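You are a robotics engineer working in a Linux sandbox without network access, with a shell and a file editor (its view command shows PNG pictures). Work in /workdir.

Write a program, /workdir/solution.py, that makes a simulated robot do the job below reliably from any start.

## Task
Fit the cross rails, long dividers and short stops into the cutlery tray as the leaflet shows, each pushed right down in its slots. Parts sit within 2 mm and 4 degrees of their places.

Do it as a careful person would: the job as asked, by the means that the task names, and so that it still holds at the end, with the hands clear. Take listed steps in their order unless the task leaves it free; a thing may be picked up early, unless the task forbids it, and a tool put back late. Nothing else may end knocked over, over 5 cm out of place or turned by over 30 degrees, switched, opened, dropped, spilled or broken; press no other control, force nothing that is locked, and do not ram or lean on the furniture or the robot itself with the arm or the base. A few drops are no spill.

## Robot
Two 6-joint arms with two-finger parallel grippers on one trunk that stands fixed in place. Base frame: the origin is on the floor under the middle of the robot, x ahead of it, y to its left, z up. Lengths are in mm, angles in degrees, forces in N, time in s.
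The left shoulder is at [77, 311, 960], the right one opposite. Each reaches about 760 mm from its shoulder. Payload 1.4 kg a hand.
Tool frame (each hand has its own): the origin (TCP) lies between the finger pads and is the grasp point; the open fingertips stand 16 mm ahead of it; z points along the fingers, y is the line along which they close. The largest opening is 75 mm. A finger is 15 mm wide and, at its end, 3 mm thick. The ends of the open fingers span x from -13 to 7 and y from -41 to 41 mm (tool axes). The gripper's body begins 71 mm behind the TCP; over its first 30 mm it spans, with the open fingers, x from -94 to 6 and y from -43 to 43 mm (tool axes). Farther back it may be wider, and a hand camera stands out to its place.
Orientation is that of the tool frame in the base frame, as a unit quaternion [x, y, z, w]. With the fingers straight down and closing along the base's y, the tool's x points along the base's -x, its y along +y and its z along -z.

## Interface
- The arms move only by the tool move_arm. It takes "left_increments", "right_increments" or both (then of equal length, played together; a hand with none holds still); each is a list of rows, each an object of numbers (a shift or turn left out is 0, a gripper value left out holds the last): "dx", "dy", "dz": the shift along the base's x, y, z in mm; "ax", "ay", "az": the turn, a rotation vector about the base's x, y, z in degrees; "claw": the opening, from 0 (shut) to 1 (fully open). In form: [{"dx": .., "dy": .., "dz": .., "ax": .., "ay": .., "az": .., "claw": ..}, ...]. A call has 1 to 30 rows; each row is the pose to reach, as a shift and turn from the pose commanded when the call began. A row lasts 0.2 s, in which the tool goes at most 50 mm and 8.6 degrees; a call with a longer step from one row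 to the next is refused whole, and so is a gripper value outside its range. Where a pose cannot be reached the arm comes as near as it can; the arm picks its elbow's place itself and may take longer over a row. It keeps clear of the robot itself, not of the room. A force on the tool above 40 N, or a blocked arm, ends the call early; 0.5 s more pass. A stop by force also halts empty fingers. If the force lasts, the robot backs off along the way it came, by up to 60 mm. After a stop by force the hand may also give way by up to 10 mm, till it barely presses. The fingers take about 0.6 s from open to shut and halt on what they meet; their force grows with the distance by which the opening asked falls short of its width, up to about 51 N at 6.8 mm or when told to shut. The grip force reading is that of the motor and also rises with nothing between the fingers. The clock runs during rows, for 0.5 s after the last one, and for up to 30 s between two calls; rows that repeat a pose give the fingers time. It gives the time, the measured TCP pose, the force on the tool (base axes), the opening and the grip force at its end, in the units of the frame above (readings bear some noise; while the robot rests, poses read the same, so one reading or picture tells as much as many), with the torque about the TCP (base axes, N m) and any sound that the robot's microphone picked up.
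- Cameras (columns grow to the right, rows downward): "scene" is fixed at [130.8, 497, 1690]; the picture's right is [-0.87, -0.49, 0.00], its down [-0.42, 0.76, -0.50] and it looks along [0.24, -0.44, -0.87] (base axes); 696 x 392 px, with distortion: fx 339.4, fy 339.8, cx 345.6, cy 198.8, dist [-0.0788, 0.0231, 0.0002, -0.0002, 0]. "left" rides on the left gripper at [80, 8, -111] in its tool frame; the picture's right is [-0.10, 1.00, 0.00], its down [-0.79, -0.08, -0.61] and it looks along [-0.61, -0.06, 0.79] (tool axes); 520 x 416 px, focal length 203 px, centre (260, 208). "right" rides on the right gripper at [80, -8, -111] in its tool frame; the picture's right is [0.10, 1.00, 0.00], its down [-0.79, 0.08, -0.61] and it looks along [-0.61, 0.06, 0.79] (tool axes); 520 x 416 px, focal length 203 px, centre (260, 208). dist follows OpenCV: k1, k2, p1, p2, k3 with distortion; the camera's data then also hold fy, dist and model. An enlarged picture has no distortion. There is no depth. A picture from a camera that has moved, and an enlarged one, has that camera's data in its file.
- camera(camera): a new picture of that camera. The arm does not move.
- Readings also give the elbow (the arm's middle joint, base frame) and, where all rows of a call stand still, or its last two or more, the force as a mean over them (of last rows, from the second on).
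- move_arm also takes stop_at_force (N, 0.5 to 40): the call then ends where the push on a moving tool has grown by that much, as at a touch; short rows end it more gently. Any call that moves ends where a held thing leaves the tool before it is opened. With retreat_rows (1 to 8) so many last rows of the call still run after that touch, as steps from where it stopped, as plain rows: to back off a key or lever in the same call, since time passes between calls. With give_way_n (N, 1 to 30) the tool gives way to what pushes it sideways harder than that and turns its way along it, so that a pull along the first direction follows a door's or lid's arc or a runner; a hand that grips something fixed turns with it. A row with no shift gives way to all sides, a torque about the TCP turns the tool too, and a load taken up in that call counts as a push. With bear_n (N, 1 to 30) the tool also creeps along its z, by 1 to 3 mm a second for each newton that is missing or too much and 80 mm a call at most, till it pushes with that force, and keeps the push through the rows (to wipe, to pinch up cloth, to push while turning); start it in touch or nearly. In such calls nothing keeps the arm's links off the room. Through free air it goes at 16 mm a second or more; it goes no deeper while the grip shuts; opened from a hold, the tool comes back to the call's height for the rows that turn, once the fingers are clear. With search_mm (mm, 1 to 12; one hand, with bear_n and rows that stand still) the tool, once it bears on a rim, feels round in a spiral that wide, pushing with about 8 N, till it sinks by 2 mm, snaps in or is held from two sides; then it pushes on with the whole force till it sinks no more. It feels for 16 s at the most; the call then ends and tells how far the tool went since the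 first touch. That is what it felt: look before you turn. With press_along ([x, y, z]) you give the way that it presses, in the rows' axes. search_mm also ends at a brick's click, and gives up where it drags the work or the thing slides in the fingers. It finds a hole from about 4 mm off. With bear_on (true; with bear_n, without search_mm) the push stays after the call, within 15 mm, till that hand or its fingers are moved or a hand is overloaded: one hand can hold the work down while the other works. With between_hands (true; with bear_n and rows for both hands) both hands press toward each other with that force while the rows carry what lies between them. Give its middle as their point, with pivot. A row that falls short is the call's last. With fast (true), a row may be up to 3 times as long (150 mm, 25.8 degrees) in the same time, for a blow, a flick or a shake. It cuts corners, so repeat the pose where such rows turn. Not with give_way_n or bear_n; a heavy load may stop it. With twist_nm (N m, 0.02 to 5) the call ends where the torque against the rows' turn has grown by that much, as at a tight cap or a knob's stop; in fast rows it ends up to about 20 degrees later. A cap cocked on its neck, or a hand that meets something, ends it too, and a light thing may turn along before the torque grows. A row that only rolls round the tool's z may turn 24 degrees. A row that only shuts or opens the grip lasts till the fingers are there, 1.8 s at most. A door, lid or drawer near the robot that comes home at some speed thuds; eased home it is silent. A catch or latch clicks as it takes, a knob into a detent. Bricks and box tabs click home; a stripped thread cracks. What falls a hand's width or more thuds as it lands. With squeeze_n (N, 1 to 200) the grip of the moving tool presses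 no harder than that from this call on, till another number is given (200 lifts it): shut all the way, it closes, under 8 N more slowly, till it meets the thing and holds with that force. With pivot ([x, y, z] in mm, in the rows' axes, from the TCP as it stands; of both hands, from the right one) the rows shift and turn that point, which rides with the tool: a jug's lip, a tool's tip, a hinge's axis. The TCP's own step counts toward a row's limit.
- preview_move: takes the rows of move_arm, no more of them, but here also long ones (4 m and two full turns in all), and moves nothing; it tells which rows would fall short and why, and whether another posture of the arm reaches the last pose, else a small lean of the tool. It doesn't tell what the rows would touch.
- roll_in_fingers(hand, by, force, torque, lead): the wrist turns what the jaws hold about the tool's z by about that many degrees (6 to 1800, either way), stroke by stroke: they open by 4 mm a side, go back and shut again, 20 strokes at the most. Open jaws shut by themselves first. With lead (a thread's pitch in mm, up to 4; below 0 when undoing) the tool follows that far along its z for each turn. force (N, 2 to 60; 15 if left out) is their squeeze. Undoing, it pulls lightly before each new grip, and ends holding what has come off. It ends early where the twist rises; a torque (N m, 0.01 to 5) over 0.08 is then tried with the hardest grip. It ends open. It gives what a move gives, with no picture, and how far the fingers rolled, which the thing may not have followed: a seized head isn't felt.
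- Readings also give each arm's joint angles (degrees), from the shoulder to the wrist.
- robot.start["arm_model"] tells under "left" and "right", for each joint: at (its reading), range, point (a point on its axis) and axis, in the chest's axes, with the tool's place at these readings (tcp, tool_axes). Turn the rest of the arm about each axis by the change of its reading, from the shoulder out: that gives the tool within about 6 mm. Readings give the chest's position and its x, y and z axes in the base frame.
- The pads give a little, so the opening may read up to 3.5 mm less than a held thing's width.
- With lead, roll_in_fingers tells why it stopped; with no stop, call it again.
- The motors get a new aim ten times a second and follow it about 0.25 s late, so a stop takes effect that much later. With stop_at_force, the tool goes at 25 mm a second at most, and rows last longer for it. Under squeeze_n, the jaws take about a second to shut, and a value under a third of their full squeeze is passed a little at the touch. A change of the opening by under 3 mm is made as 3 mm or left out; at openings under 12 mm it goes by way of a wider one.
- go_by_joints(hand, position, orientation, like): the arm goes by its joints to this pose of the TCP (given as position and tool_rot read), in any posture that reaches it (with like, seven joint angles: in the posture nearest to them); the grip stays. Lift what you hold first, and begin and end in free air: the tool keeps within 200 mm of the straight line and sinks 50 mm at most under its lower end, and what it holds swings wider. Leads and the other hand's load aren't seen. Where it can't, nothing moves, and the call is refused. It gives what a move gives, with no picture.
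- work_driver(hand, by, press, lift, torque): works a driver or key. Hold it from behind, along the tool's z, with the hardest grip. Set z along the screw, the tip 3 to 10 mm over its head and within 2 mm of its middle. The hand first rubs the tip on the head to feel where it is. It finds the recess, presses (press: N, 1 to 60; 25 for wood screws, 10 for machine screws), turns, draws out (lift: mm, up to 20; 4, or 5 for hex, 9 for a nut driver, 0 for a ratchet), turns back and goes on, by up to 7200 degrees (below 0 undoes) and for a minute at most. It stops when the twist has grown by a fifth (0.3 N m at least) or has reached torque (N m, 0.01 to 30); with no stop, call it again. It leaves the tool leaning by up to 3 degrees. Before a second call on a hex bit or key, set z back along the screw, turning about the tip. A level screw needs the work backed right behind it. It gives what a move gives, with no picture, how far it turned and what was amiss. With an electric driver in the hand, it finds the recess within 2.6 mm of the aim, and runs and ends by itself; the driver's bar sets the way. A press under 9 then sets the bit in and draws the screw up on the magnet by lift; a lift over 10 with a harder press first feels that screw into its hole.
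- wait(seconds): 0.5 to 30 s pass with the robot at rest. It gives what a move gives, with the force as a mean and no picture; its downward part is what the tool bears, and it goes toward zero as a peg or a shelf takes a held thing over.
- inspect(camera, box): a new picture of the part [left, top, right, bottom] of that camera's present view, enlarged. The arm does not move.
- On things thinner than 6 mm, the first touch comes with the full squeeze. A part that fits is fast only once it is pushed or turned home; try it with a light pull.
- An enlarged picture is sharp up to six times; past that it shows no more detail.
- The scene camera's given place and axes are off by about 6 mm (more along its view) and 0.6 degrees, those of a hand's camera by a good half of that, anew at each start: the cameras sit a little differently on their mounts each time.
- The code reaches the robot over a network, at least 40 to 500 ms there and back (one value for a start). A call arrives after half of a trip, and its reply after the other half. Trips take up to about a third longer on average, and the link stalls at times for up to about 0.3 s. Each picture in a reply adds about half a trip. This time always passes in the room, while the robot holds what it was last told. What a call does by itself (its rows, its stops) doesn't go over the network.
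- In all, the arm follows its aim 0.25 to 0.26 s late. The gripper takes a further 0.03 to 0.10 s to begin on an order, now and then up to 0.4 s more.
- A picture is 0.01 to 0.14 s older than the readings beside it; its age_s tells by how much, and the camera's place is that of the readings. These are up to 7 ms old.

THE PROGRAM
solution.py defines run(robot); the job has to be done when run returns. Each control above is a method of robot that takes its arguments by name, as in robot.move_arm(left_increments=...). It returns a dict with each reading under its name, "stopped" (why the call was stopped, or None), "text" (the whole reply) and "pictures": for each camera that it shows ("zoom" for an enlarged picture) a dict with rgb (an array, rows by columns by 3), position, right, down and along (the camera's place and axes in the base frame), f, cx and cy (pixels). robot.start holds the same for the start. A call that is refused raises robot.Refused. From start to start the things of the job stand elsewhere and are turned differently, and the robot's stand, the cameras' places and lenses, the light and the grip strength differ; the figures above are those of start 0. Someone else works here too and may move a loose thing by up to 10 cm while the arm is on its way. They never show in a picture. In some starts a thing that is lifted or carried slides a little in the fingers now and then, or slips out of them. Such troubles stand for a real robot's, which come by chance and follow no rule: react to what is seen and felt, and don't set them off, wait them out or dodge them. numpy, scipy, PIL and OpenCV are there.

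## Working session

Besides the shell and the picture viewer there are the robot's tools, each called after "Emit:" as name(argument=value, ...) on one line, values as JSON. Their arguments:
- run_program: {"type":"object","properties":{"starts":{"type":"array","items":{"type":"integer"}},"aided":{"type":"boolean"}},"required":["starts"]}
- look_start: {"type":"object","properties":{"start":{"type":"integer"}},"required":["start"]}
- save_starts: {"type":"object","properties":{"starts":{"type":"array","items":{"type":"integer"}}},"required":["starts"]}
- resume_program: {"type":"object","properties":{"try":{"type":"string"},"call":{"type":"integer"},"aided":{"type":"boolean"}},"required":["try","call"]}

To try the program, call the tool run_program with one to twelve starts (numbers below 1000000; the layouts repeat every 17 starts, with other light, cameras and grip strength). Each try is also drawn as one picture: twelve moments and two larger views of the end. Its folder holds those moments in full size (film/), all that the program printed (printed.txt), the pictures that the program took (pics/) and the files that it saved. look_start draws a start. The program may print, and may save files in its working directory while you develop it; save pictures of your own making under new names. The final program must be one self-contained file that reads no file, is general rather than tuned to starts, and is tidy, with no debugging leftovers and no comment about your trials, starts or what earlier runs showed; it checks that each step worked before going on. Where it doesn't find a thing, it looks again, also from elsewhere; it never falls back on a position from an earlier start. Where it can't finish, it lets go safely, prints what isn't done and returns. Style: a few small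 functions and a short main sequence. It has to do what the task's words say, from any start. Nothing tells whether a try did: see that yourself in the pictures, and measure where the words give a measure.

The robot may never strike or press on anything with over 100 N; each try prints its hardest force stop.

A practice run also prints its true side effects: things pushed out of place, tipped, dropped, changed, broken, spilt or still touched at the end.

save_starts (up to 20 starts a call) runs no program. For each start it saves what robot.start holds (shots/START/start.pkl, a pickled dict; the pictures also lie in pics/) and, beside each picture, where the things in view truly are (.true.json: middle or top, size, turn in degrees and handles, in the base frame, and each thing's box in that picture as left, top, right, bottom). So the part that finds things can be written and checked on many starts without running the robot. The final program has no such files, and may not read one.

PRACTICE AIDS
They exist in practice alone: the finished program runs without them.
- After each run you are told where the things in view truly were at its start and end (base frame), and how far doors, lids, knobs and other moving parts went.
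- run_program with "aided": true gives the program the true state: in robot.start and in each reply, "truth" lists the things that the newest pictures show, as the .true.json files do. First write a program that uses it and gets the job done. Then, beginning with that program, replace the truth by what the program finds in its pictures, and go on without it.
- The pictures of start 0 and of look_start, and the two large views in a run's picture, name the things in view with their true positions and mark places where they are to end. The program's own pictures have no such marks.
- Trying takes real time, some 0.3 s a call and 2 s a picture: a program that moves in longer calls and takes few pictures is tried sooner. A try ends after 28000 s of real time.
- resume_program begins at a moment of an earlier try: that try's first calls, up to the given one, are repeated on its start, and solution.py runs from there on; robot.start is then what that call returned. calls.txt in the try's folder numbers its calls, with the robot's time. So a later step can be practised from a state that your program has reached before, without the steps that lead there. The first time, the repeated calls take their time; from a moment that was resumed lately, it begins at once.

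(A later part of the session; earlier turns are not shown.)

```bash
cd /workdir; sed -n 1,520p solution.py
```

```text
"""Fits the cross rails, long dividers and short stops into the cutlery tray."""
from collections import namedtuple
from contextlib import suppress
from itertools import product
from operator import attrgetter

import cv2
import numpy as np
from scipy.ndimage import maximum_filter
from scipy.optimize import least_squares, linear_sum_assignment
from scipy.spatial import cKDTree
from scipy.spatial.transform import Rotation

TABLE_Z, FOOT_Z = 740, 744
TABLE_COLOUR = (120, 123, 127)
WOOD = ((225, 190, 120), (130, 98, 54))
FELT = (160, 172, 168)
RED = ((200, 110, 70), (105, 48, 28))
BROWN = ((118, 76, 60), (62, 37, 27))
RAIL_X, STOP_X, DIVIDER_Y = (-90, -10), (50, 95), (51.5, 0, -51.5)


def pose(position=(0, 0, 0), turn=(0, 0, 0)):
    matrix = np.eye(4)
    matrix[:3, :3] = Rotation.from_rotvec(turn, degrees=True).as_matrix()
    matrix[:3, 3] = position
    return matrix


def twist(matrix):
    return np.r_[matrix[:3, 3], Rotation.from_matrix(matrix[:3, :3]).as_rotvec(degrees=True)]


def apply(matrix, points):
    return np.asarray(points, float) @ matrix[:3, :3].T + matrix[:3, 3]


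def yaw(place):
    return np.degrees(np.arctan2(place[1, 0], place[0, 0]))


def on_table(place):
    return pose((*place[:2, 3], TABLE_Z), (0, 0, yaw(place)))


def raised(place, height):
    return pose((0, 0, height)) @ place


def corners(xs, ys, zs):
    return np.stack(np.meshgrid(xs, ys, zs), -1).reshape(-1, 3).astype(float)


def unit(vectors):
    return vectors / (np.linalg.norm(vectors, axis=-1, keepdims=True) + 1e-12)


inv = np.linalg.inv
HALF_TURN = pose(turn=(0, 0, 180))
WAYS_ROUND = (np.eye(4), HALF_TURN)


class Trouble(Exception):
    """A step did not work."""


class Shape:
    """A block with cuts, as boxes and as points along its edges. The origin is the middle of its foot."""

    def __init__(self, name, size, cuts, colours, spacing):
        self.name, self.size, self.colours = name, np.array(size, float), colours
        x, y, z = self.size
        block = np.array([(-x / 2, x / 2), (-y / 2, y / 2), (0, z)])
        cuts = np.sort(np.array(cuts, float), axis=2).clip(block[:, :1], block[:, 1:])
        grid = [np.unique(np.r_[block[a], cuts[:, a].ravel()]) for a in range(3)]
        middles = np.stack(np.meshgrid(*[(g[1:] + g[:-1]) / 2 for g in grid], indexing='ij'), -1)[..., None, :]
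        solid = ~((middles > cuts[:, :, 0]) & (middles < cuts[:, :, 1])).all(-1).any(-1)
        self.boxes = self.merge_cells(grid, solid.copy())
        self.points, self.tangents = self.sample_edges(grid, np.pad(solid, 1).astype(int), spacing)

    @staticmethod
    def merge_cells(grid, solid):
        boxes = []
        while solid.any():
            low = np.argwhere(solid)[0]
            high = low + 1
            for axis in np.eye(3, dtype=int):
                while (high + axis <= solid.shape).all() and solid[tuple(map(slice, low, high + axis))].all():
                    high = high + axis
            solid[tuple(map(slice, low, high))] = False
            boxes.append([[grid[a][corner[a]] for a in range(3)] for corner in (low, high)])
        return np.array(boxes)

    @staticmethod
    def sample_edges(grid, solid, spacing):
        points, tangents = [], []
        for axis in range(3):
            b, c = [a for a in range(3) if a != axis]
            cells = np.moveaxis(solid, axis, -1)
            odd = (cells[1:, 1:] + cells[:-1, 1:] + cells[1:, :-1] + cells[:-1, :-1]) % 2
            for i, j in np.argwhere(odd.any(-1)):
                for low, high in grid[axis][np.flatnonzero(np.diff(odd[i, j]))].reshape(-1, 2):
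                    for along in np.linspace(low + 1.5, high - 1.5, max(3, int((high - low) / spacing))):
                        point = np.zeros(3)
                        point[[axis, b, c]] = along, grid[b][i], grid[c][j]
                        points.append(point)
                        tangents.append(np.eye(3)[axis])
        return np.array(points), np.array(tangents)


def span(middle, width):
    return middle - width / 2, middle + width / 2


TRAY = Shape('tray', (300, 220, 56),
             [((-140, 140), (-100, 100), (6, 56))]
             + [(span(x, 10.8), (-104, 104), (6, 56)) for x in RAIL_X]
             + [(span(x, 6.8), (-106, 106), (44, 56)) for x in STOP_X]
             + [((-144, 144), span(y, 6.8), (6, 56)) for y in DIVIDER_Y], WOOD, 6)
RAIL = Shape('cross rail', (207, 10, 22), [(span(x, 6.8), (-5, 5), (11, 22)) for x in DIVIDER_Y], RED, 4)
DIVIDER = Shape('long divider', (287, 6, 50),
                [(span(x, 10.8), (-3, 3), (0, 11)) for x in RAIL_X]
                + [(span(x, 6.8), (-3, 3), (38, 50)) for x in STOP_X], WOOD, 5)
STOP = Shape('short stop', (56, 6, 50), [((s * 22, s * 28), (-3, 3), (0, 38)) for s in (1, -1)], BROWN, 2.5)
SEATS = {RAIL: [pose((x, 0, 6), (0, 0, 90)) for x in RAIL_X],
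         DIVIDER: [pose((0, y, 6)) for y in DIVIDER_Y],
         STOP: [pose((x, y, 6), (0, 0, 90)) for x, y in ((95, 77.25), (50, 25.75), (95, -25.75), (50, -77.25))]}


class Thing:
    def __init__(self, shape, place):
        self.shape, self.pose, self.seat, self.strayed = shape, place, None, False

    @property
    def points(self):
        return apply(self.pose, self.shape.points)


def clearances(points, things):
    """The distance from each point to the things, up to 25; below 0 inside."""
    least = np.full(len(points), 25.0)
    for thing in things:
        local = apply(inv(thing.pose), points)
        near = (np.abs(local - (0, 0, thing.shape.size[2] / 2)) < thing.shape.size / 2 + 25).all(1)
        beyond = np.maximum(thing.shape.boxes[:, 0] - local[near, None], local[near, None] - thing.shape.boxes[:, 1])
        least[near] = np.minimum(least[near], (np.linalg.norm(beyond.clip(0), axis=2) + beyond.max(2).clip(None, 0)).min(1))
    return least


class View:
    """A picture with its lens; eye is the pose of the camera (x right, y down, z ahead)."""

    def __init__(self, picture, eye):
        self.rgb, self.eye = picture['rgb'].astype(np.float32), eye
        self.soft = np.log(cv2.GaussianBlur(self.rgb, (0, 0), 1.3) + 15)
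        self.focal, self.centre = picture['f'], np.array([picture['cx'], picture['cy']]) - 0.5
        self.size = np.array(self.rgb.shape[1::-1])
        self.free = np.ones(self.rgb.shape[:2], np.uint8)
        self.glare = cv2.erode(self.rgb[..., 1], np.ones((3, 3))) > 240

    def project(self, points):
        local = apply(inv(self.eye), points)
        return local[..., :2] / np.maximum(local[..., 2:], 1) * self.focal + self.centre

    def index(self, pixels):
        return tuple(np.moveaxis(np.clip(pixels + 0.5, 0, self.size - 1).astype(int), -1, 0)[::-1])

    def inside(self, pixels):
        return ((pixels > 3) & (pixels < self.size - 4)).all(-1) & (self.free[self.index(pixels)] > 0)

    def exposure(self):
        """How much brighter than usual the grey table looks."""
        grey = (self.soft[..., 0] - self.soft[..., 2] < 0.12) & (self.rgb[..., 1] > 70) & (self.free > 0)
        return np.median(np.r_[self.rgb[grey, 1], TABLE_COLOUR[1]]) / TABLE_COLOUR[1]

    def shows(self, thing):
        return self.inside(self.project(thing.points)).mean()

    def hide(self, lumps):
        """Leave out what lies behind these convex lumps of the robot."""
        for lump in lumps:
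            lump = lump[apply(inv(self.eye), lump)[:, 2] > 25]
            if len(lump) > 2:
                hull = cv2.convexHull(self.project(lump).astype(np.int32))
                cv2.fillConvexPoly(self.free, hull, 0)
                cv2.polylines(self.free, [hull], True, 0, 5)
        return self


Edges = namedtuple('Edges', 'view points normals steps weights')
# Shadows change the brightness but not the hue, so a step in hue counts three times.
TINT = 3 * np.eye(3) - 2 / 3


def sample(image, pixels):
    bands = np.array_split(pixels.astype(np.float32), len(pixels) // 30000 + 1)
    return np.concatenate([cv2.remap(image, band, None, cv2.INTER_LINEAR, borderMode=cv2.BORDER_REPLICATE) for band in bands])


def cast(origin, targets, things):
    """For rays through the targets: how far they get (1 at the target) and the colour that they meet."""
    reach = np.full(len(targets), np.inf)
    colour = np.tile(np.array(TABLE_COLOUR, float), (len(targets), 1))
    for thing in things:
        back = inv(thing.pose)
        start = apply(back, origin)
        rays = apply(back, targets) - start + 1e-9
        ends = ((thing.shape.boxes - start)[:, :, :, None] / rays.T).astype(np.float32)
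        entries, leave = np.minimum(ends[:, 0], ends[:, 1]), np.maximum(ends[:, 0], ends[:, 1]).min(1)
        enter = entries.max(1)
        enter = np.where((enter < leave) & (enter > 0), enter, np.inf)
        first, index = enter.argmin(0), np.arange(len(targets))
        distance = enter[first, index]
        top = np.abs(thing.pose[2, entries[first, :, index].argmax(1)]) > 0.7
        shade = np.where(top[:, None], *thing.shape.colours)
        if thing.shape is TRAY:
            shade[top & (start[2] + np.minimum(distance, 9) * rays[:, 2] < 7)] = FELT
        nearer = distance < reach
        reach[nearer], colour[nearer] = distance[nearer], shade[nearer]
    return reach, colour


def visible_edges(view, movers, things):
    """Edge points of the movers that the view shows, their normals in the picture and the colour step across.

    Their weights favour the short edges, which alone tell where a long part lies lengthwise."""
    points = np.vstack([m.points for m in movers])
    tangents = np.vstack([m.shape.tangents @ m.pose[:3, :3].T for m in movers])
    origin = view.eye[:3, 3]
    keep = view.inside(view.project(points)) & (np.abs((unit(points - origin) * tangents).sum(1)) < 0.97)
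    points, tangents = points[keep], tangents[keep]
    distance = np.linalg.norm(points - origin, axis=1)
    keep = cast(origin, points, things)[0] > 1 - 0.5 / distance
    points, tangents, distance = points[keep], tangents[keep], distance[keep]
    aside = unit(np.cross(tangents, points - origin)) * np.maximum(0.6, 1.2 * distance / view.focal)[:, None]
    step = np.log(cast(origin, points + aside, things)[1] / cast(origin, points - aside, things)[1]) @ TINT
    keep = np.linalg.norm(step, axis=1) > 0.3
    points, tangents, aside, step = points[keep], tangents[keep], aside[keep], step[keep]
    pixels = view.project(points)
    normals = unit(view.project(points + 0.1 * tangents) - pixels)[:, ::-1] * (1, -1)
    normals *= np.sign(((view.project(points + aside) - pixels) * normals).sum(1, keepdims=True))
    lengthwise = np.abs(tangents @ movers[0].pose[:3, 0]) > 0.7
    weights = (np.where(lengthwise, lengthwise.sum(), (~lengthwise).sum()) + 10) ** -0.5
    return Edges(view, points, normals, unit(step) @ TINT, weights)


def find_edges(view, pixels, normals, steps, reach):
    """How far along each normal the expected colour step lies, and how clear it is (0 to 1)."""
    offsets = np.arange(-reach - 2, reach + 2.01, 0.5)
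    line = pixels[:, None] + offsets[:, None] * normals[:, None]
    along = (normals[:, ::-1] * (1, -1))[:, None]
    colours = sum(sample(view.rgb, line + shift * along) for shift in (-1.5, 0, 1.5)) / 3
    rise = colours[:, 4:] + colours[:, 3:-1] - colours[:, 1:-3] - colours[:, :-4]
    level = colours.mean(1, keepdims=True) + 15
    rise = (rise / level * steps[:, None]).sum(-1)
    before, here, after = rise[:, :-2], rise[:, 1:-1], rise[:, 2:]
    offsets = offsets[3:-3]
    clear = np.where((here >= before) & (here > after), np.clip(here / 0.5, 0, 2), 0)
    best = (np.sqrt(clear) * np.exp(-(offsets / (reach + 1)) ** 2)).argmax(1)
    before, here, after, clear = (a[np.arange(len(best)), best] for a in (before, here, after, clear))
    fraction = np.clip((before - after) / (2 * np.minimum(before - 2 * here + after, -1e-9)), -1, 1)
    return offsets[best] + 0.5 * fraction, np.clip(clear * 1.3 - 0.3, 0, 1)


def fit_edges(edges, frame, start, spread, reaches=(5, 3, 2)):
    """The share of the edges that fit, and the motion that lays them on the pictures'.

    It is sought from start on; start and its likely error, spread, are shifts and turns in the given frame."""
    state, prior = np.array(start, float), np.diag(1 / np.array(spread, float) ** 2)
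    nudges = [frame @ pose(*np.split(0.01 * e, 2)) @ inv(frame) for e in np.eye(6)]
    for reach in reaches:
        slopes, gaps, clear, counts = [], [], [], []
        for view, points, normals, steps, weights in edges:
            points = apply(frame @ pose(state[:3], state[3:]) @ inv(frame), points)
            pixels = view.project(points)
            gap, weight = find_edges(view, pixels, normals, steps, reach)
            slopes.append(np.transpose([((view.project(apply(n, points)) - pixels) * normals).sum(1) / 0.01 for n in nudges]))
            gaps.append(gap)
            clear.append(weight * view.inside(pixels))
            counts.append(weights * np.where(view.glare[view.index(pixels)], 0.1, 1))
        slopes, gaps, clear = np.vstack(slopes), np.concatenate(gaps), np.concatenate(clear)
        change = np.zeros(6)
        for scale in np.geomspace(reach, max(0.5, reach / 5), 6):
            weight = clear / (1 + ((gaps - slopes @ change) / scale) ** 2) ** 2 / (2 * scale) ** 2
            normal = (slopes.T * weight) @ slopes + prior
            change = np.linalg.solve(normal, (slopes.T * weight) @ gaps - prior @ (state - start))
        state += change
    fits = (np.abs(gaps - slopes @ change) < 1.2) & (clear > 0.1)
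    return np.average(fits, weights=np.concatenate(counts)), frame @ pose(state[:3], state[3:]) @ inv(frame)


def likely_starts(edges, frame, reach, stride, count=4):
    """The shifts and turns of a lattice in the given frame at which the edges come closest to the pictures'."""
    lattice = np.stack(np.meshgrid(*[np.arange(-round(r / s), round(r / s) + 1) * s for r, s in zip(reach, stride)], indexing='ij'), -1)
    starts = lattice.reshape(-1, 6)
    turns = Rotation.from_rotvec(starts[:, 3:], degrees=True).as_matrix()
    score = np.zeros(len(starts))
    for view, points, normals, steps, weights in edges:
        chosen = np.searchsorted(weights.cumsum(), np.linspace(0, 0.999, min(160, len(points))) * weights.sum())
        pixels = view.project(apply(frame, apply(inv(frame), points[chosen]) @ turns.transpose(0, 2, 1) + starts[:, None, :3]))
        aside = 1.7 * normals[chosen]
        rise = ((sample(view.soft, pixels + aside) - sample(view.soft, pixels - aside)) * steps[chosen]).sum(-1)
        score += (np.clip(rise, -0.1, 0.35) * view.inside(pixels)).mean(1) * weights.sum()
    peaks = np.flatnonzero(score == maximum_filter(score.reshape(lattice.shape[:-1]), 3).ravel())
    return list(starts[peaks[np.argsort(-score[peaks])[:count]]])


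def match(views, movers, things, frame, spread, reach=None, stride=None, loyalty=0.05):
    """The share of the movers' edges that fit the views, and the motion that takes the movers there.

    A place that the search of the lattice finds must fit better by loyalty than the one near the present pose."""
    edges = [edge for edge in (visible_edges(view, movers, things) for view in views) if len(edge.points) > 3]
    if sum(len(edge.points) for edge in edges) < 15:
        return 0.0, np.eye(4)
    starts = [np.zeros(6)] + (likely_starts(edges, frame, reach, stride) if np.any(reach) else [])
    fits = [fit_edges(edges, frame, start, spread) for start in starts]
    return max(fits, key=lambda fit: fit[0] + loyalty * (fit is fits[0]))


GRID = 3
GROUND = np.stack(np.meshgrid(np.arange(90, 900, GRID), np.arange(-750, 750, GRID)), -1)
Fit = namedtuple('Fit', 'share pose')


def best_fit(fits):
    return max(fits, key=lambda fit: fit.share, default=Fit(0, None))


def colour_map(views, height, colours, near):
    """How much like one of these colours each spot of a level plane looks; near views count most."""
    points = np.dstack([GROUND, np.full(GROUND.shape[:2], height)])
    total, count = 0, 0.1
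    for view in views:
        pixels = view.project(points)
        seen = view.inside(pixels) / (1 + (np.linalg.norm(points - view.eye[:3, 3], axis=-1) / near) ** 6)
        difference = np.log(sample(view.rgb, pixels) + 15)[:, :, None] - np.log(np.minimum(np.multiply(colours, view.exposure()), 255) + 15)
        light = difference.mean(-1, keepdims=True)
        likeness = np.exp(-(((difference - light) / 0.15) ** 2).sum(-1) - (light[..., 0] / 0.5) ** 2).max(-1)
        total, count = total + likeness * seen, count + seen
    return (total / count).astype(np.float32)


def pattern_mean(image, points, turn):
    """The map's mean over a pattern of points, for each place of the pattern at this turn."""
    cells = np.round(apply(pose(turn=(0, 0, turn)), points)[:, :2] / GRID).astype(int)
    half = np.abs(cells).max(0)
    kernel = np.zeros(2 * half[::-1] + 1, np.float32)
    np.add.at(kernel, tuple((cells + half).T[::-1]), 1 / len(cells))
    return cv2.filter2D(image, -1, kernel, borderType=cv2.BORDER_CONSTANT)


def within(place, half_sides):
    """The spots of the map that lie in a rectangle round this pose."""
    return (np.abs((GROUND - place[:2, 3]) @ place[:2, :2]) < half_sides).all(-1)


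def best_places(score, turns, z, apart, count):
    """The poses at the highest peaks of the maps score(turn), some way apart lengthwise or across."""
    maps = np.array([score(turn) for turn in turns])
    best, places = maps.max(0), []
    while len(places) < count and best.max() > 0.05:
        i, j = np.unravel_index(best.argmax(), best.shape)
        places.append(pose((*GROUND[i, j], z), (0, 0, turns[maps[:, i, j].argmax()])))
        best[within(places[-1], apart)] = 0
    return places


def tray_places(view):
    """Where a wooden rim surrounds felt."""
    rim = cv2.dilate(colour_map([view], TABLE_Z + 56, WOOD, 900), np.ones((5, 5)))
    felt = colour_map([view], TABLE_Z + 6, [FELT], 900)
    ring = TRAY.points[TRAY.points[:, 2] == 56]
    floor = corners(np.linspace(-110, 110, 23), np.linspace(-70, 70, 15), 0)
    walls = [ring[ring[:, axis] * sign >= TRAY.size[axis] / 2 - 10] for axis, sign in product((0, 1), (1, -1))]

    def score(turn):
        return np.prod([pattern_mean(rim, wall, turn) + 0.1 for wall in walls], 0) ** 0.5 * pattern_mean(felt, floor, turn)

    return best_places(score, np.arange(-90, 90, 4), TABLE_Z, 25, 4)


def locate_tray(view):
    """The tray's pose as this view alone has it, or None."""
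    def fitted(place):
        tray = Thing(TRAY, place)
        for reach in ((12, 12, 30, 0, 0, 4), (6, 6, 15, 0, 0, 2), None):
            share, motion = match([view], [tray], [tray], raised(tray.pose, 40), (6, 6, 12, 3, 3, 3), reach, (3, 3, 15, 1, 1, 2))
            tray.pose = motion @ tray.pose
        return Fit(share * (view.shows(tray) > 0.75), tray.pose)

    best = best_fit(map(fitted, tray_places(view)))
    return best_fit([best, fitted(best.pose @ HALF_TURN)]).pose if best.share > 0.72 else None


def ridge_map(view, height):
    """How much each spot of a level plane looks like a narrow, bright strip of wood."""
    brightness = sample(view.soft[..., 0], view.project(np.dstack([GROUND, np.full(GROUND.shape[:2], height)])))
    ridge = cv2.morphologyEx(brightness, cv2.MORPH_TOPHAT, np.ones((5, 5)))
    return np.minimum(ridge / 0.25, 1) * np.sqrt(colour_map([view], height, WOOD, 330))


def part_places(views, shape, tray):
    """Where a bar of this shape's length and colour stands, clear of the tray."""
    length, width, height = shape.size
    top, side = colour_map(views, FOOT_Z + height, shape.colours[:1], 330), colour_map(views, FOOT_Z + 0.6 * height, shape.colours, 330)
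    images = [np.sqrt(top * side)] + [0.6 * ridge_map(view, FOOT_Z + height - 2) for view in views[-2:] if shape is DIVIDER]
    images = [image * ~within(tray.pose, TRAY.size[:2] / 2 + 6) for image in images]
    bar, flanks = (corners(np.arange(-length / 2, length / 2), ys, 0) for ys in ((0,), (-width / 2 - 9, width / 2 + 9)))
    ends = corners(np.outer((-1, 1), length / 2 + np.arange(4, 15)).ravel(), 0, 0)

    def score(turn):
        return np.max([pattern_mean(image, bar, turn) - pattern_mean(image, flanks, turn) - 0.4 * pattern_mean(image, ends, turn)
                       for image in images], 0)

    return best_places(score, np.arange(-90, 90, 400 / length), FOOT_Z, (0.7 * length, 12), 8)


def likeness(colours, shape):
    """From -1 to 1: whether these log colours have the shape's hue, which is yellowish for wood and reddish for the rest."""
    red, yellow = np.moveaxis(-np.diff(colours), -1, 0)
    margin = np.minimum(yellow - 0.24, 0.75 * yellow - red) if shape.colours is WOOD else np.minimum(red - 0.25, red - 0.75 * yellow)
    return np.tanh(margin / 0.04)


def evidence(view, shape, things):
    """For each pixel, the distance to the known things and a vote for this shape, which is none where they explain the colour."""
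    pixels = np.stack(np.meshgrid(*map(np.arange, view.size)), -1)
    targets = apply(view.eye, 300 * unit(np.dstack([(pixels - view.centre) / view.focal, np.ones(pixels.shape[:2])])))
    bands = [cast(view.eye[:3, 3], band.reshape(-1, 3), things) for band in np.array_split(targets, 16)]
    reach, colour = (np.concatenate(part) for part in zip(*bands))
    reach, expected = reach.reshape(view.free.shape), np.log(colour + 15).reshape(view.rgb.shape)
    seen = np.log(cv2.GaussianBlur(view.rgb, (0, 0), 0.7) + 15)
    known = np.isfinite(reach) & view.inside(pixels)
    votes = likeness(seen - np.median((seen - expected)[known if known.mean() > 0.02 else view.inside(pixels)], 0), shape)
    explained = cv2.dilate(likeness(expected, shape), np.ones((3, 3))) > 0
    return 300 * reach, np.where(explained, np.minimum(votes, 0), votes) * view.inside(pixels)


def stray_places(views, shape, things, last, reach):
    """The poses near the last one, any way up, at which the shape covers most votes; found by a random climb from many starts."""
    maps, random = [evidence(view, shape, things) for view in views], np.random.default_rng(0)
    body = random.permuted(np.tile(np.linspace(-0.5, 0.5, 100), (3, 1)), axis=1).T * shape.size
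    rim = body[:60] / np.abs(body[:60] / (shape.size / 2 + 8))[:, ::2].max(1, keepdims=True)

    def score(places, turns):
        points, total = np.vstack([body, rim]) @ turns.transpose(0, 2, 1) + places[:, None], 0
        for view, (distance, votes) in zip(views, maps):
            index, sight = view.index(view.project(points)), places - view.eye[:3, 3]
            area = np.abs(unit(sight)[:, None] @ turns)[:, 0] @ (shape.size.prod() / shape.size)
            votes = votes[index] * (np.linalg.norm(points - view.eye[:3, 3], axis=-1) < distance[index])
            spill = votes[:, 100:].clip(0).mean(1)
            total = total + area * (votes[:, :100].mean(1) - spill * (0.6 + 0.6 * spill))
        return total - 100 * (TABLE_Z - points[:, :100, 2].min(1)).clip(0)

    places = np.r_[last[:2, 3], TABLE_Z + 40] + random.normal(0, (reach, reach, 20), (20000, 3))
    angles = random.normal((0, 0, yaw(last)), (90, 1500 / shape.size[0], 100 * reach / shape.size[0]), (20000, 3))
    turns = Rotation.from_euler('xyz', angles, degrees=True).as_matrix()
    best = np.argsort(-score(places, turns))[:30]
    for step in np.geomspace(12, 0.7, 30):
        steps = random.normal(0, step, (30, 50, 6)) * (random.random((30, 50, 6)) < 0.5)
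        steps[:, 0] = 0
        places, turns, steps = places[best].repeat(50, 0), turns[best].repeat(50, 0), steps.reshape(-1, 6)
        places = places + (turns @ steps[:, :3, None])[..., 0]
        turns = turns @ Rotation.from_rotvec(steps[:, 3:] * 2 / shape.size[[2, 0, 0]]).as_matrix()
        scores = score(places, turns).reshape(30, 50)
        best = scores.argmax(1) + 50 * np.arange(30)
    best = best[np.argsort(-scores.max(1))]
    return [frame_of(places[i], turns[i].T) for i in best]


JOINTS = [0, 1, 3, 4, 5, 6]
STIFFNESS = np.radians([80, 80, 80, 12, 10, 10]) * 1000
FULL_OPENING = 75
TIP = (3.5, 0, 15.5)
DOWN = pose(turn=(0, 180, 0))
FINGER_OUTLINE = [((7.3, 20.8, -49), (7.1, 6.4, -14.2)), ((7.1, 6.4, -14.2), (6.9, 1.9, 12)),
                  ((6.9, 1.9, 12), (5, 0.7, 15.4)), ((-2.6, -0.6, 16), (-30.2, 0.2, -15.7))]


FINGER_Z, FINGER_BACK, FINGER_THICK = (-70, -46, -35, -15, 16), (-94, -94, -58, -31, -4), (28, 22, 16, 6.5, 3)
FINGER = [corners(np.linspace(np.interp(z, FINGER_Z, FINGER_BACK), 7, 9), (0, np.interp(z, FINGER_Z, FINGER_THICK)), z)
          for z in np.linspace(16, -70, 17)]
PALM = corners(np.linspace(-94, 6, 6), np.linspace(-43, 43, 6), (-71, -101))
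WRIST = corners((-75, -13), (-31, 31), (-101, -170))
CAMERA = corners((70, 83, 96), np.linspace(-20, 20, 5), (-104, -132))
JOINT = corners((-40, 40), (-40, 40), (-40, 40))


def hand_lumps(opening):
    """The hand as convex lumps, in the tool's frame."""
    pieces = [np.vstack(FINGER[first:first + 5]) + (0, opening / 2, 0) for first in range(0, 16, 4)]
    return [piece * (1, sign, 1) for piece in pieces for sign in (1, -1)] + [PALM, WRIST, CAMERA]


def hand_points(opening):
    return np.vstack(hand_lumps(opening))


def hand_pose(position, heading, lean=0):
    """Fingers down, leaning forward along the heading; the camera is behind them."""
    return pose(position, (0, 0, heading)) @ pose(turn=(0, -lean, 0)) @ DOWN


def gap(first, second):
    """Shift and turn from one pose to another, in the base's axes."""
    turn = Rotation.from_matrix(second[:3, :3] @ first[:3, :3].T).as_rotvec(degrees=True)
    return np.r_[second[:3, 3] - first[:3, 3], turn]


def nudged(place, step):
    """The pose shifted, and turned about its own origin, in the base's axes."""
    moved = pose(turn=step[3:]) @ place
    moved[:3, 3] = place[:3, 3] + step[:3]
    return moved


def frame_of(position, axes):
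    place = pose(position)
    place[:3, :3] = Rotation.from_matrix(np.transpose(axes)).as_matrix()
    return place
```

```bash
cd /workdir; sed -n 520,1060p solution.py
```

```text
    return place


class Arm:
    """Joint angles and aims are as the motors read them; tool poses are true ones, as far as the camera has shown.

    offsets and base come from the calibration; fix corrects what is left at the place where the hand now works."""

    def __init__(self, robot, side):
        self.robot, self.side = robot, side
        model = {key: np.array(value) for key, value in robot.start['arm_model'][side].items()}
        self.zero, self.limits = model['at'][JOINTS], model['range'][JOINTS]
        self.pivots, self.axes = model['point'][JOINTS] + robot.start['chest position'], unit(model['axis'][JOINTS])
        self.rest = frame_of(model['tcp'] + robot.start['chest position'], model['tool_axes'])
        self.sign = np.sign(self.pivots[0, 1])
        self.offsets, self.base, self.fix, self.sag = np.zeros(6), np.eye(4), np.eye(4), np.zeros(6)
        self.held, self.hold = None, None
        self.read(robot.start)
        self.aim = self.reading
        self.lens = robot.start['pictures'][side]
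        self.mount = inv(self.tool) @ frame_of(self.lens['position'], [self.lens[key] for key in ('right', 'down', 'along')])
        self.finger_share = 0.5

    def chain(self, joints):
        """The tool's pose, its Jacobian (per radian) and a point on each joint's axis."""
        turns = Rotation.from_rotvec(self.axes * (joints - self.zero)[:, None], degrees=True).as_matrix()
        link, step, pivots, axes = np.eye(4), np.eye(4), np.zeros((6, 3)), np.zeros((6, 3))
        for i, turn in enumerate(turns):
            pivots[i], axes[i] = apply(link, self.pivots[i]), link[:3, :3] @ self.axes[i]
            step[:3, :3], step[:3, 3] = turn, self.pivots[i] - turn @ self.pivots[i]
            link = link @ step
        tool = link @ self.rest
        return tool, np.vstack([np.cross(axes, tool[:3, 3] - pivots).T, axes.T]), pivots

    def inverse(self, tool, joints, limits):
        weights = np.array([1, 1, 1, 200, 200, 200.0])
        for _ in range(40):
            reached, jacobian, _ = self.chain(joints)
            miss = gap(reached, tool)
            miss = np.r_[miss[:3], np.radians(miss[3:])] * weights
            if np.linalg.norm(miss) < 0.02:
                break
            jacobian = jacobian * weights[:, None]
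            step = np.degrees(jacobian.T @ np.linalg.solve(jacobian @ jacobian.T + 100 * np.eye(6), miss))
            joints = np.clip(joints + step * min(1, 20 / np.abs(step).max()), *limits.T)
        return joints, np.linalg.norm(miss)

    def solve(self, tool, seed=None, margin=2):
        """The joint angles for a true pose, and by how much they miss it."""
        seed = self.joints if seed is None else seed
        limits = self.limits + self.offsets[:, None] + (margin, -margin)
        joints, miss = self.inverse(inv(self.fix @ self.base) @ tool, seed + self.offsets, limits)
        return joints - self.offsets, miss

    def tool_at(self, joints):
        return self.fix @ self.base @ self.chain(joints + self.offsets)[0]

    @property
    def tool(self):
        return self.tool_at(self.joints)

    @property
    def eye(self):
        return self.tool @ self.mount

    def lumps(self, joints=None):
        """The hand and the arm's links as convex lumps."""
        joints = self.joints if joints is None else joints
        tool, pivots = self.tool_at(joints), self.chain(joints)[2]
        links = [np.vstack([JOINT + point for point in np.linspace(pivots[i], pivots[i + 1], 4)]) for i in (1, 2, 3)]
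        return [apply(tool, lump) for lump in hand_lumps(self.opening)] + links

    def read(self, reply):
        self.reading = pose(reply[self.side + '_position'])
        self.reading[:3, :3] = Rotation.from_quat(reply[self.side + '_tool_rot']).as_matrix()
        angles = np.array(reply[self.side + '_joint angles'])[JOINTS]
        self.joints = self.inverse(self.reading, angles, self.limits + (-9, 9))[0]
        self.opening = reply[self.side + '_gripper_width']
        self.force = np.array(reply[self.side + '_wrist_force'])
        self.correct(np.eye(4))

    def correct(self, motion):
        self.fix = motion @ self.fix
        if self.held:
            self.held.pose = self.tool @ self.hold

    def play(self, aims, opening=None):
        """Send aims as rows, in steps that the robot takes."""
        steps = [self.aim]
        for aim in aims:
            start, way = steps[-1], gap(steps[-1], aim)
            count = int(max(np.linalg.norm(way[:3]) / 45, np.linalg.norm(way[3:]) / 8)) + 1
            steps += [nudged(start, way * (i + 1) / count) for i in range(count)]
        for first in range(1, len(steps), 30):
            batch = steps[first:first + 30]
            rows = [dict(zip(('dx', 'dy', 'dz', 'ax', 'ay', 'az'), gap(self.aim, aim).tolist())) for aim in batch]
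            if opening is not None:
                rows[0]['claw'] = opening / FULL_OPENING
            reply = self.robot.move_arm(**{self.side + '_increments': rows})
            self.read(reply)
            cut_short = reply['stopped'] or 'out of reach' in reply['text']
            self.aim = nudged(self.reading, self.sag) if cut_short else batch[-1]
            if self.held and (self.opening < 2 or 'left the tool' in reply['text']):
                name, self.held = self.held.shape.name, None
                raise Trouble(f'a {name} slipped out of the fingers')
            if cut_short:
                return

    def line(self, start, end, speed):
        """Aims within reach that take the tool along a straight line, easing in and out."""
        first, last = (self.inverse(aim, seed, self.limits)[0] for aim, seed in ((start, self.joints), (end, self.zero)))
        way = gap(start, end)
        turn = np.linalg.norm(way[3:])
        count = int(7.5 * max(np.linalg.norm(way[:3]), 6 * turn, 3 * np.abs(last - first).max()) / speed) + 1
        aims = []
        for share in np.arange(1, count + 1) / count:
            share = share ** 2 * (3 - 2 * share)
            aim, joints = nudged(start, share * way), first + share * (last - first)
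            if turn > 120:
                aim[:3, :3] = self.chain(joints)[0][:3, :3]
            aims.append(self.chain(self.inverse(aim, joints, self.limits + (1, -1))[0])[0])
        return aims

    def aim_for(self, tool, push=np.zeros(6)):
        """The soft joints' aim must lead them for the tool to rest at this pose and exert this force and moment."""
        reading, jacobian, _ = self.chain(self.solve(tool)[0])
        lead = jacobian @ (jacobian.T @ push / STIFFNESS)
        return nudged(reading, self.sag + np.r_[np.radians(lead[:3]), lead[3:]])

    def move(self, *tools, speed=170, opening=None, pause=1):
        """Through free air."""
        aims = [self.aim]
        for tool in tools:
            aims += self.line(aims[-1], self.aim_for(tool), speed)
        self.play(aims[1:] + aims[-1:] * pause, opening)
        self.sag += 0.25 * np.clip(gap(self.reading, self.aim) - self.sag, -4, 4)

    def settle(self, tool, within=1.0, tries=4):
        """Work the soft joints' lag off, till the tool rests at this pose; gives how far from it the tool stays."""
        goal, start, lead = self.chain(self.solve(tool)[0])[0], self.aim, np.zeros(6)
        for _ in range(tries):
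            miss = gap(self.reading, goal)
            if np.linalg.norm(miss * (1, 1, 0.6, 1, 1, 2)) < within or np.abs(lead).max() == 8:
                break
            lead = np.clip(lead + 0.8 * np.clip(miss, -6, 6), -8, 8)
            self.play([nudged(start, lead)] * 2)
        return np.linalg.norm(gap(self.tool, tool)[:3])

    def grip(self, opening):
        self.play([self.aim] * 4, opening)

    def picture(self, point=None, times=1):
        """A picture from the hand's camera, enlarged round a point if one is given."""
        if point is None:
            picture = self.robot.camera(camera=self.side)['pictures'][self.side]
        else:
            lens = View(self.lens, self.eye)
            half = lens.size / times / 2
            middle = np.clip(lens.project(point), half, lens.size - half)
            box = np.r_[middle - half, middle + half].astype(int).tolist()
            picture = self.robot.inspect(camera=self.side, box=box)['pictures']['zoom']
        return View(picture, self.eye).hide(self.lumps()[:-3])

    def find_fingers(self, view):
        """Correct the camera's mount by where it sees the open fingers, if this view shows them best so far."""
        view = View({**self.lens, 'rgb': view.rgb}, self.mount)
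        points, normals = [], []
        for sign, ends in product((1, -1), FINGER_OUTLINE):
            start, end = np.add(ends, (0, self.opening / 2, 0)) * (1, sign, 1)
            points += list(np.linspace(start, end, 14)[1:-1])
            normals += [unit(view.project(end) - view.project(start))[::-1] * (-sign, sign)] * 12
        edges = [Edges(view, np.array(points), np.array(normals), np.full((len(points), 3), 0.577), np.ones(len(points)))]
        starts = likely_starts(edges, view.eye, (9, 9, 12, 0, 0, 0), (1.5, 1.5, 3, 1, 1, 1))
        share, motion = max((fit_edges(edges, view.eye, start, (3, 3, 3, 0.1, 0.1, 0.1)) for start in starts), key=lambda fit: fit[0])
        if share > self.finger_share:
            self.finger_share, self.mount = share, inv(motion) @ self.mount

    def calibrate(self, sightings):
        """Fit joint offsets and base to pairs of joint angles and true camera poses; gives how far each is missed."""
        def misses(values):
            self.offsets, self.base, self.fix = values[:6], pose(values[6:9], values[9:]), np.eye(4)
            return np.array([gap(self.tool_at(joints) @ self.mount, eye) for joints, eye in sightings]) * (1, 1, 1, 5, 5, 5)

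        spread = (2.5,) * 6 + (60, 60, 4, 0.4, 0.4, 8)
        values = least_squares(lambda v: np.r_[misses(v).ravel(), v / spread], np.zeros(12)).x
        return np.abs(misses(values)).max(1)


SAFE_Z = TABLE_Z + 78
# From where a hand seeks the tray (x, y toward its own side, z, heading, lean), and spots round the tray to look down on.
POSTS = ((300, 250, 1060, -25, 15), (330, 80, 1080, -20, 10), (300, 300, 1060, 10, 15), (240, 180, 1080, -45, 0))
SPOTS = ((0, -240), (0, 200), (-80, -290), (-80, 270), (60, -200), (60, 170), (0, -380), (0, 360), (-180, -100), (-180, 100))


def viewpoint(arm, target, heading, lean, distance):
    """The tool pose at which the camera has the target in the free part of its picture."""
    tool = hand_pose((0, 0, 0), heading, lean)
    return pose(target - apply(tool @ arm.mount, distance * unit(np.array([0, -0.45, 1])))) @ tool


def reachable(arm, tools):
    """Those of these poses that are in free air and well within reach, each with its joint angles."""
    found = []
    for tool in tools:
        points = apply(tool, hand_points(FULL_OPENING))
        if points[:, 2].min() > SAFE_Z + 30 and points[:, 0].min() > 160:
            joints, miss = arm.solve(tool, arm.zero, margin=12)
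            if miss < 1:
                found.append((tool, joints))
    return found


def viewpoints(arm, target, distances):
    bearing = np.degrees(np.arctan2(*(target - arm.pivots[0])[1::-1]))
    return reachable(arm, [viewpoint(arm, target, bearing + turn, lean, distance)
                           for distance, lean, turn in product(distances, (0, 15, 30), (0, -40, 40, -80, 80))])


class Cell:
    """What is known of the tray and the parts, and the arms that look at them."""

    def __init__(self, robot):
        self.arms = [Arm(robot, side) for side in ('left', 'right')]
        self.tray, self.loose, self.done, self.missed = None, [], [], []

    @property
    def fitted(self):
        return [self.tray] + self.done

    @property
    def things(self):
        return self.fitted + self.loose

    @property
    def middle(self):
        return raised(self.tray.pose, 50)[:3, 3]

    @property
    def ahead(self):
        """The tray's pose, with x away from the robot."""
        return self.tray.pose @ WAYS_ROUND[int(self.tray.pose[0, 0] < 0)]

    def besides(self, part):
        return [thing for thing in self.things if thing is not part]

    def empty(self, shape):
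        return [seat for seat in SEATS[shape] if not any(part.seat is seat for part in self.done)]

    def lacks(self, shape):
        return len(self.empty(shape)) > sum(part.shape is shape for part in self.loose)

    def tick_off(self, part, seat):
        part.pose, part.seat = self.tray.pose @ seat, seat
        self.done.append(part)

    def other(self, arm):
        return self.arms[arm is self.arms[0]]

    def look(self, arm, *enlarged):
        return arm.picture(*enlarged).hide(self.other(arm).lumps())

    def move_tray(self, motion):
        for thing in self.fitted:
            thing.pose = motion @ thing.pose

    def travel(self, arm, tool, opening=None):
        """Up, across and down."""
        points = np.vstack(hand_lumps(arm.opening) + ([apply(arm.hold, arm.held.shape.points)] if arm.held else []))
        rise, fall = (SAFE_Z - apply(end, points)[:, 2].min() for end in (arm.tool, tool))
        if rise > 5:
            arm.move(raised(arm.tool, rise), speed=120)
        arm.correct(inv(arm.fix))
        arm.move(*([raised(tool, fall)] if fall > 5 else []), tool, opening=opening, pause=2)

    def park(self, arm):
        self.travel(arm, hand_pose((270, 420 * arm.sign, TABLE_Z + 250), 0))

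    def make_room(self, worker, *tools):
        """Park the idle arm if it is near the way of the working one through these poses."""
        idle = self.other(worker)
        tree = cKDTree(np.vstack(idle.lumps()))
        joints = np.linspace(*[worker.solve(tool, worker.zero)[0] for tool in (tools[0], tools[-1])], 4)
        if min(tree.query(np.vstack(worker.lumps(q)))[0].min() for q in joints) < 80:
            self.park(idle)

    def stand_by(self, arm, part):
        """Put an empty hand where it is clear of the other arm and faces the part."""
        lumps = self.other(arm).lumps()
        tree, middle = cKDTree(np.vstack(lumps)), part.points.mean(0)

        def cost(option):
            tool, joints = option
            view = View(arm.lens, tool @ arm.mount).hide(lumps)
            sight = middle - view.eye[:3, 3]
            end_on = (unit(sight[:2]) @ part.pose[:2, 0]) ** 2
            room = tree.query(np.vstack(arm.lumps(joints)))[0].min()
            beyond = apply(inv(self.ahead) @ tool, PALM)[:, 0].max() - 150
            return (8 * (1 - view.shows(part)) + 6 * end_on + max(0, 90 - room) / 5 + max(0, beyond) / 10
                    + np.linalg.norm(sight) / 150 + np.abs(joints - arm.joints).max() / 100)

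        options = reachable(arm, [viewpoint(arm, (middle + self.middle) / 2, -arm.sign * heading, lean, distance)
                                  for heading, lean, distance in product(range(-15, 120, 15), (20, 33, 45), (290, 360, 450))])
        tool, joints = min(options or [(arm.tool, arm.joints)], key=cost)
        if np.abs(joints - arm.joints).max() > 3:
            self.travel(arm, tool, FULL_OPENING)

    def place_eye(self, arm, view, doubt):
        """Correct the arm's pose, which is off by up to doubt degrees, by where its camera sees the tray."""
        stride, spread = np.degrees(3 / view.focal), np.array((2, 2, 2, 0.5, 0.5, 0.5)) * doubt
        lattice = (0, 0, 4 * doubt, doubt + 0.5, doubt + 0.5, doubt - 1), (1, 1, 15, stride, stride, 2.5)
        share, motion = match([view], self.fitted, self.things, view.eye, spread, *lattice)
        if share > 0.4:
            view.eye = inv(motion) @ view.eye
            share, motion = match([view], self.fitted, self.things, view.eye, spread)
            view.eye = inv(motion) @ view.eye
        if share > 0.68:
            arm.correct(view.eye @ inv(arm.eye))
        view.eye = arm.eye
        return share > 0.68

    def follow_tray(self, arm, view):
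        """As place_eye, for an arm at rest in free air: a shift along the table counts as the tray's."""
        fix = arm.fix
        if not self.place_eye(arm, view, 2):
            return False
        shift = on_table(fix @ inv(arm.fix) @ self.tray.pose) @ inv(self.tray.pose)
        self.move_tray(shift)
        arm.correct(shift)
        view.eye = arm.eye
        return True

    def seek_tray(self, arm):
        """Look far round its last place for a tray that was moved."""
        view = self.look(arm)
        share, motion = match([view], self.fitted, self.things, self.tray.pose, (4, 4, 2, 0.5, 0.5, 1),
                              (105, 105, 0, 0, 0, 20), (5, 5, 1, 1, 1, 2.5))
        if share > 0.6:
            self.move_tray(on_table(motion @ self.tray.pose) @ inv(self.tray.pose))

    def observe(self, arm, part):
        """An enlarged view of a part and the tray from an empty hand, as a list that is empty if the tray is not in it."""
        middle = apply(part.pose, (0, 0, part.shape.size[2] / 3))
        times = 1.28 * np.linalg.norm(arm.eye[:3, 3] - middle) / (part.shape.size[0] / 2 + 100)
        view = self.look(arm, middle, max(1.2, times))
        if self.follow_tray(arm, view):
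            return [view]
        self.seek_tray(arm)
        return [view] if self.follow_tray(arm, view) else []

    def see_again(self, part, views):
        """As see_part, for a part that lies about as it was last seen."""
        spread = (3, 3, 3, 2, 2, 2) if part.strayed else (3, 3, 2, 0.3, 0.3, 1)
        self.see_part(part, views, part.pose, spread, (12, 9, 3 + 6 * part.strayed, 0, 0, 2), (2, 1.5, 3, 1, 1, 1))
        return self.see_lengthwise(part, views)

    def see_lengthwise(self, part, views):
        """As see_part, from places all along the part's own line: its notches look alike."""
        start, count, fits = part.pose, int(part.shape.size[0] / 24), []
        for shift in range(-count, count + 1):
            part.pose = start @ pose((8 * shift, 0, 0))
            share = self.see_part(part, views, part.pose, (3, 1, 1, 0.3, 0.3, 0.3))
            fits.append(Fit(share - 0.04 * bool(shift), part.pose))
        share, part.pose = best_fit(fits)
        return share

    def see_part(self, part, views, frame, spread, *lattice):
        """Move the part to where the views show it; gives the share of its edges that fit."""
        share, motion = match(views, [part], self.things, frame, spread, *lattice)
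        before = part.pose
        if share > 0.3:
            part.pose = motion @ part.pose
            share, motion = match(views, [part], self.things, frame, np.array(spread) / 3)
        part.pose = motion @ part.pose if share > 0.4 else before
        return share


LOOK_ALIKES = {RAIL: [(0, 0, 0), (180, 0, 0)],
               DIVIDER: [(0, 0, 0), (180, 0, 0), (0, 180, 0), (0, 0, 180)],
               STOP: [(0, pitch, 0) for pitch in (0, 90, 180, 270)]}


def find_tray(cell, arm):
    """Look from post to post for the tray; gives the joint angles and the true camera pose where it was seen."""
    for x, y, z, heading, lean in POSTS:
        cell.travel(arm, hand_pose((x, y * arm.sign, z), heading * arm.sign, lean), FULL_OPENING)
        view = arm.picture()
        arm.find_fingers(view)
        view.eye = arm.eye
        seen = locate_tray(view)
        if seen is not None:
            cell.tray = cell.tray or Thing(TRAY, on_table(seen))
            seen = seen @ WAYS_ROUND[int(seen[:3, 0] @ cell.tray.pose[:3, 0] < 0)]
            return arm.joints, cell.tray.pose @ inv(seen) @ view.eye
    raise Trouble(f'the {arm.side} camera does not find the tray')


def calibrate(cell, arm):
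    """Look at the tray from well-spread postures and fit the arm's model to what the camera saw; gives the views."""
    sightings, views = [find_tray(cell, arm)], []
    arm.calibrate(sightings)
    options = viewpoints(arm, cell.middle, (260, 330))
    while options and len(sightings) < 5:
        distances = [min(np.linalg.norm(joints - seen) for seen, _ in sightings) for _, joints in options]
        cell.travel(arm, options.pop(np.argmax(distances))[0])
        view = arm.picture()
        arm.find_fingers(view)
        view.eye = arm.eye
        if cell.place_eye(arm, view, 5):
            sightings.append((arm.joints, view.eye))
            views.append(view)
            misses = arm.calibrate(sightings)
            if misses.max() > 5:
                sightings.pop(misses.argmax())
                arm.calibrate(sightings)
        else:
            sightings = [find_tray(cell, arm)]
            arm.calibrate(sightings)
    return views


def find_parts(cell, views, shape):
    """Add the parts of this shape that near views show well to the loose ones."""
    def fitted(part, place, near):
        part.pose, turn = place, 200 / shape.size[0]
        lattice = (shape.size[0] / 5, 8, 4, 0, 0, 3 * turn), (3, 2, 4, 1, 1, turn)
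        share = cell.see_part(part, near, place, (3, 3, 3, 0.3, 0.3, turn), *lattice)
        share = cell.see_lengthwise(part, near) if share > 0.4 else share
        return Fit(share, part.pose)

    for place in part_places(views, shape, cell.tray):
        others, part = cell.things, Thing(shape, place @ WAYS_ROUND[int(place[:3, 0] @ cell.tray.pose[:3, 0] < 0)])
        if cell.lacks(shape) and clearances(part.points, others).min() > 1:
            near = [view for view in views if view.shows(part) > 0.6 and np.linalg.norm((view.eye - place)[:2, 3]) < 330]
            near = sorted(near, key=lambda view: np.linalg.norm((view.eye - place)[:2, 3]))[:2]
            cell.loose.append(part)
            best = fitted(part, part.pose, near)
            if shape is DIVIDER and best.share > 0.5:
                turned = fitted(part, best.pose @ HALF_TURN, near)
                best = turned if turned.share > best.share + 0.15 else best
            part.pose = best.pose
            if best.share < 0.6 or part.pose[2, 3] > FOOT_Z + 5 or clearances(part.points, others).min() < 0:
                cell.loose.remove(part)


def look_at(cell, target, distance=360, earlier=(), times=None):
    """A view of the target from above and from elsewhere than the earlier ones, as a list that is empty if no hand gets there."""
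    def cost(option):
        arm, tool = option
        eye = tool @ arm.mount
        apart = min([np.linalg.norm((eye - view.eye)[:3, 3]) for view in earlier] + [220])
        tray_seen = min(0.5, View(arm.lens, eye).shows(cell.tray))
        return np.linalg.norm(eye[:2, 3] - target[:2]) + np.linalg.norm(arm.pivots[0] - tool[:3, 3]) / 4 - 2 * apart - 800 * tray_seen

    aims = target, target + 90 * unit(cell.middle - target)
    options = [(arm, tool) for arm, aim in product(cell.arms, aims) for tool, _ in viewpoints(arm, aim, (distance,))]
    if not options:
        return []
    arm, tool = min(options, key=cost)
    cell.make_room(arm, arm.tool, tool)
    cell.travel(arm, tool, FULL_OPENING)
    view = cell.look(arm)
    if not cell.place_eye(arm, view, 2):
        cell.seek_tray(arm)
        cell.place_eye(arm, view, 2)
    return [cell.look(arm, target, times) if times else view]


def search(cell, shapes, views=()):
    """Look round the tray till the parts of these shapes are all found."""
    views = list(views)
    for spots in zip(SPOTS[::2], SPOTS[1::2]):
        if any(map(cell.lacks, shapes)):
            views += [view for spot in spots for view in look_at(cell, apply(cell.ahead, (*spot, 40)))]
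            for shape in filter(cell.lacks, SEATS if views else ()):
                find_parts(cell, views, shape)


def find_stray(cell, part, views, reach):
    """Add the part to the loose ones if the views show it, any way up, round its last place."""
    shape, last, others = part.shape, part.pose, cell.things
    middle, turns = pose((0, 0, shape.size[2] / 2)), np.degrees(2 / shape.size[[2, 0, 0]])

    def fitted(place, turn):
        part.pose, stride = place @ pose(turn=turn) @ inv(middle), np.r_[3, 3, 3, 3 * turns]
        share = cell.see_part(part, views, part.pose @ middle, 1.3 * stride, stride * (1 + shape.size[0] // 40, 1, 1, 1, 1, 1), stride)
        return Fit(share + 0.03 * min(0, clearances(part.points, others).min() + 2, part.points[:, 2].min() - TABLE_Z + 2), part.pose)

    places = stray_places(views, shape, others, last, reach)
    cell.loose.append(part)
    stayed = Fit(cell.see_again(part, views), part.pose)
    best = best_fit(fitted(place, turn) for place in places[:4] for turn in LOOK_ALIKES[shape])
    best = best_fit([fitted(best.pose @ middle, turn) for turn in LOOK_ALIKES[shape]])
    best = stayed if stayed.share > max(0.7, best.share - 0.06) else best
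    part.pose = best.pose
    if best.share < 0.7:
        part.pose = last
        cell.loose.remove(part)
    return best.share >= 0.7


def recover(cell, part):
    """Look for a part that is no longer where it should be. It may also have dropped into a seat."""
    cell.loose.remove(part)
    part.strayed, target, views = True, np.r_[part.points.mean(0)[:2], TABLE_Z + 30], []
    for reach, distance, times in ((35, 300, 1.6), (35, 240, 1.6), (90, 380, 1.3)):
        for _ in range(3):
            views += look_at(cell, target, distance, views[-3:], times)
        if views and find_stray(cell, part, views[-3:], reach):
            break
    for seat, way in product(cell.empty(part.shape), WAYS_ROUND):
        if np.linalg.norm(part.points - apply(cell.tray.pose @ seat @ way, part.shape.points), axis=1).max() < 3:
            cell.loose = [other for other in cell.loose if other is not part]
            return cell.tick_off(part, seat)


def survey(cell):
    views = []
    for arm in cell.arms:
        cell.park(cell.other(arm))
        views += calibrate(cell, arm)
    search(cell, SEATS, views)


FACE_GRIPS = {RAIL: (-22, 15), DIVIDER: (-40, 22), STOP: (0, 18)}
EAR_GRIP = 4
PULL = 45

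HANDOVER, AWKWARD, HOPELESS = 15, 50, 150
ODD_SPOTS = {RAIL: corners((-93, -70, -25, 25, 70, 93), 0, 0),
             DIVIDER: corners((-130, -65, -35, 20, 72, 130), 0, 0),
             STOP: corners((-10, 0, 10), 0, (-12, 0))}

# In the part's frame, pose is the tool's and away takes it clear; short is how far above its seat it has to let the part go.
Grip = namedtuple('Grip', 'pose width away short cost')
Plan = namedtuple('Plan', 'cost arm seat grip part take opening giver', defaults=(None,) * 7)
Shove = namedtuple('Shove', 'cost arm tool shift part')
by_cost = attrgetter('cost')


def grips(shape):
    """The ways to hold a part near its top: by its faces, or a stop by its ears where the arm has to reach far."""
```

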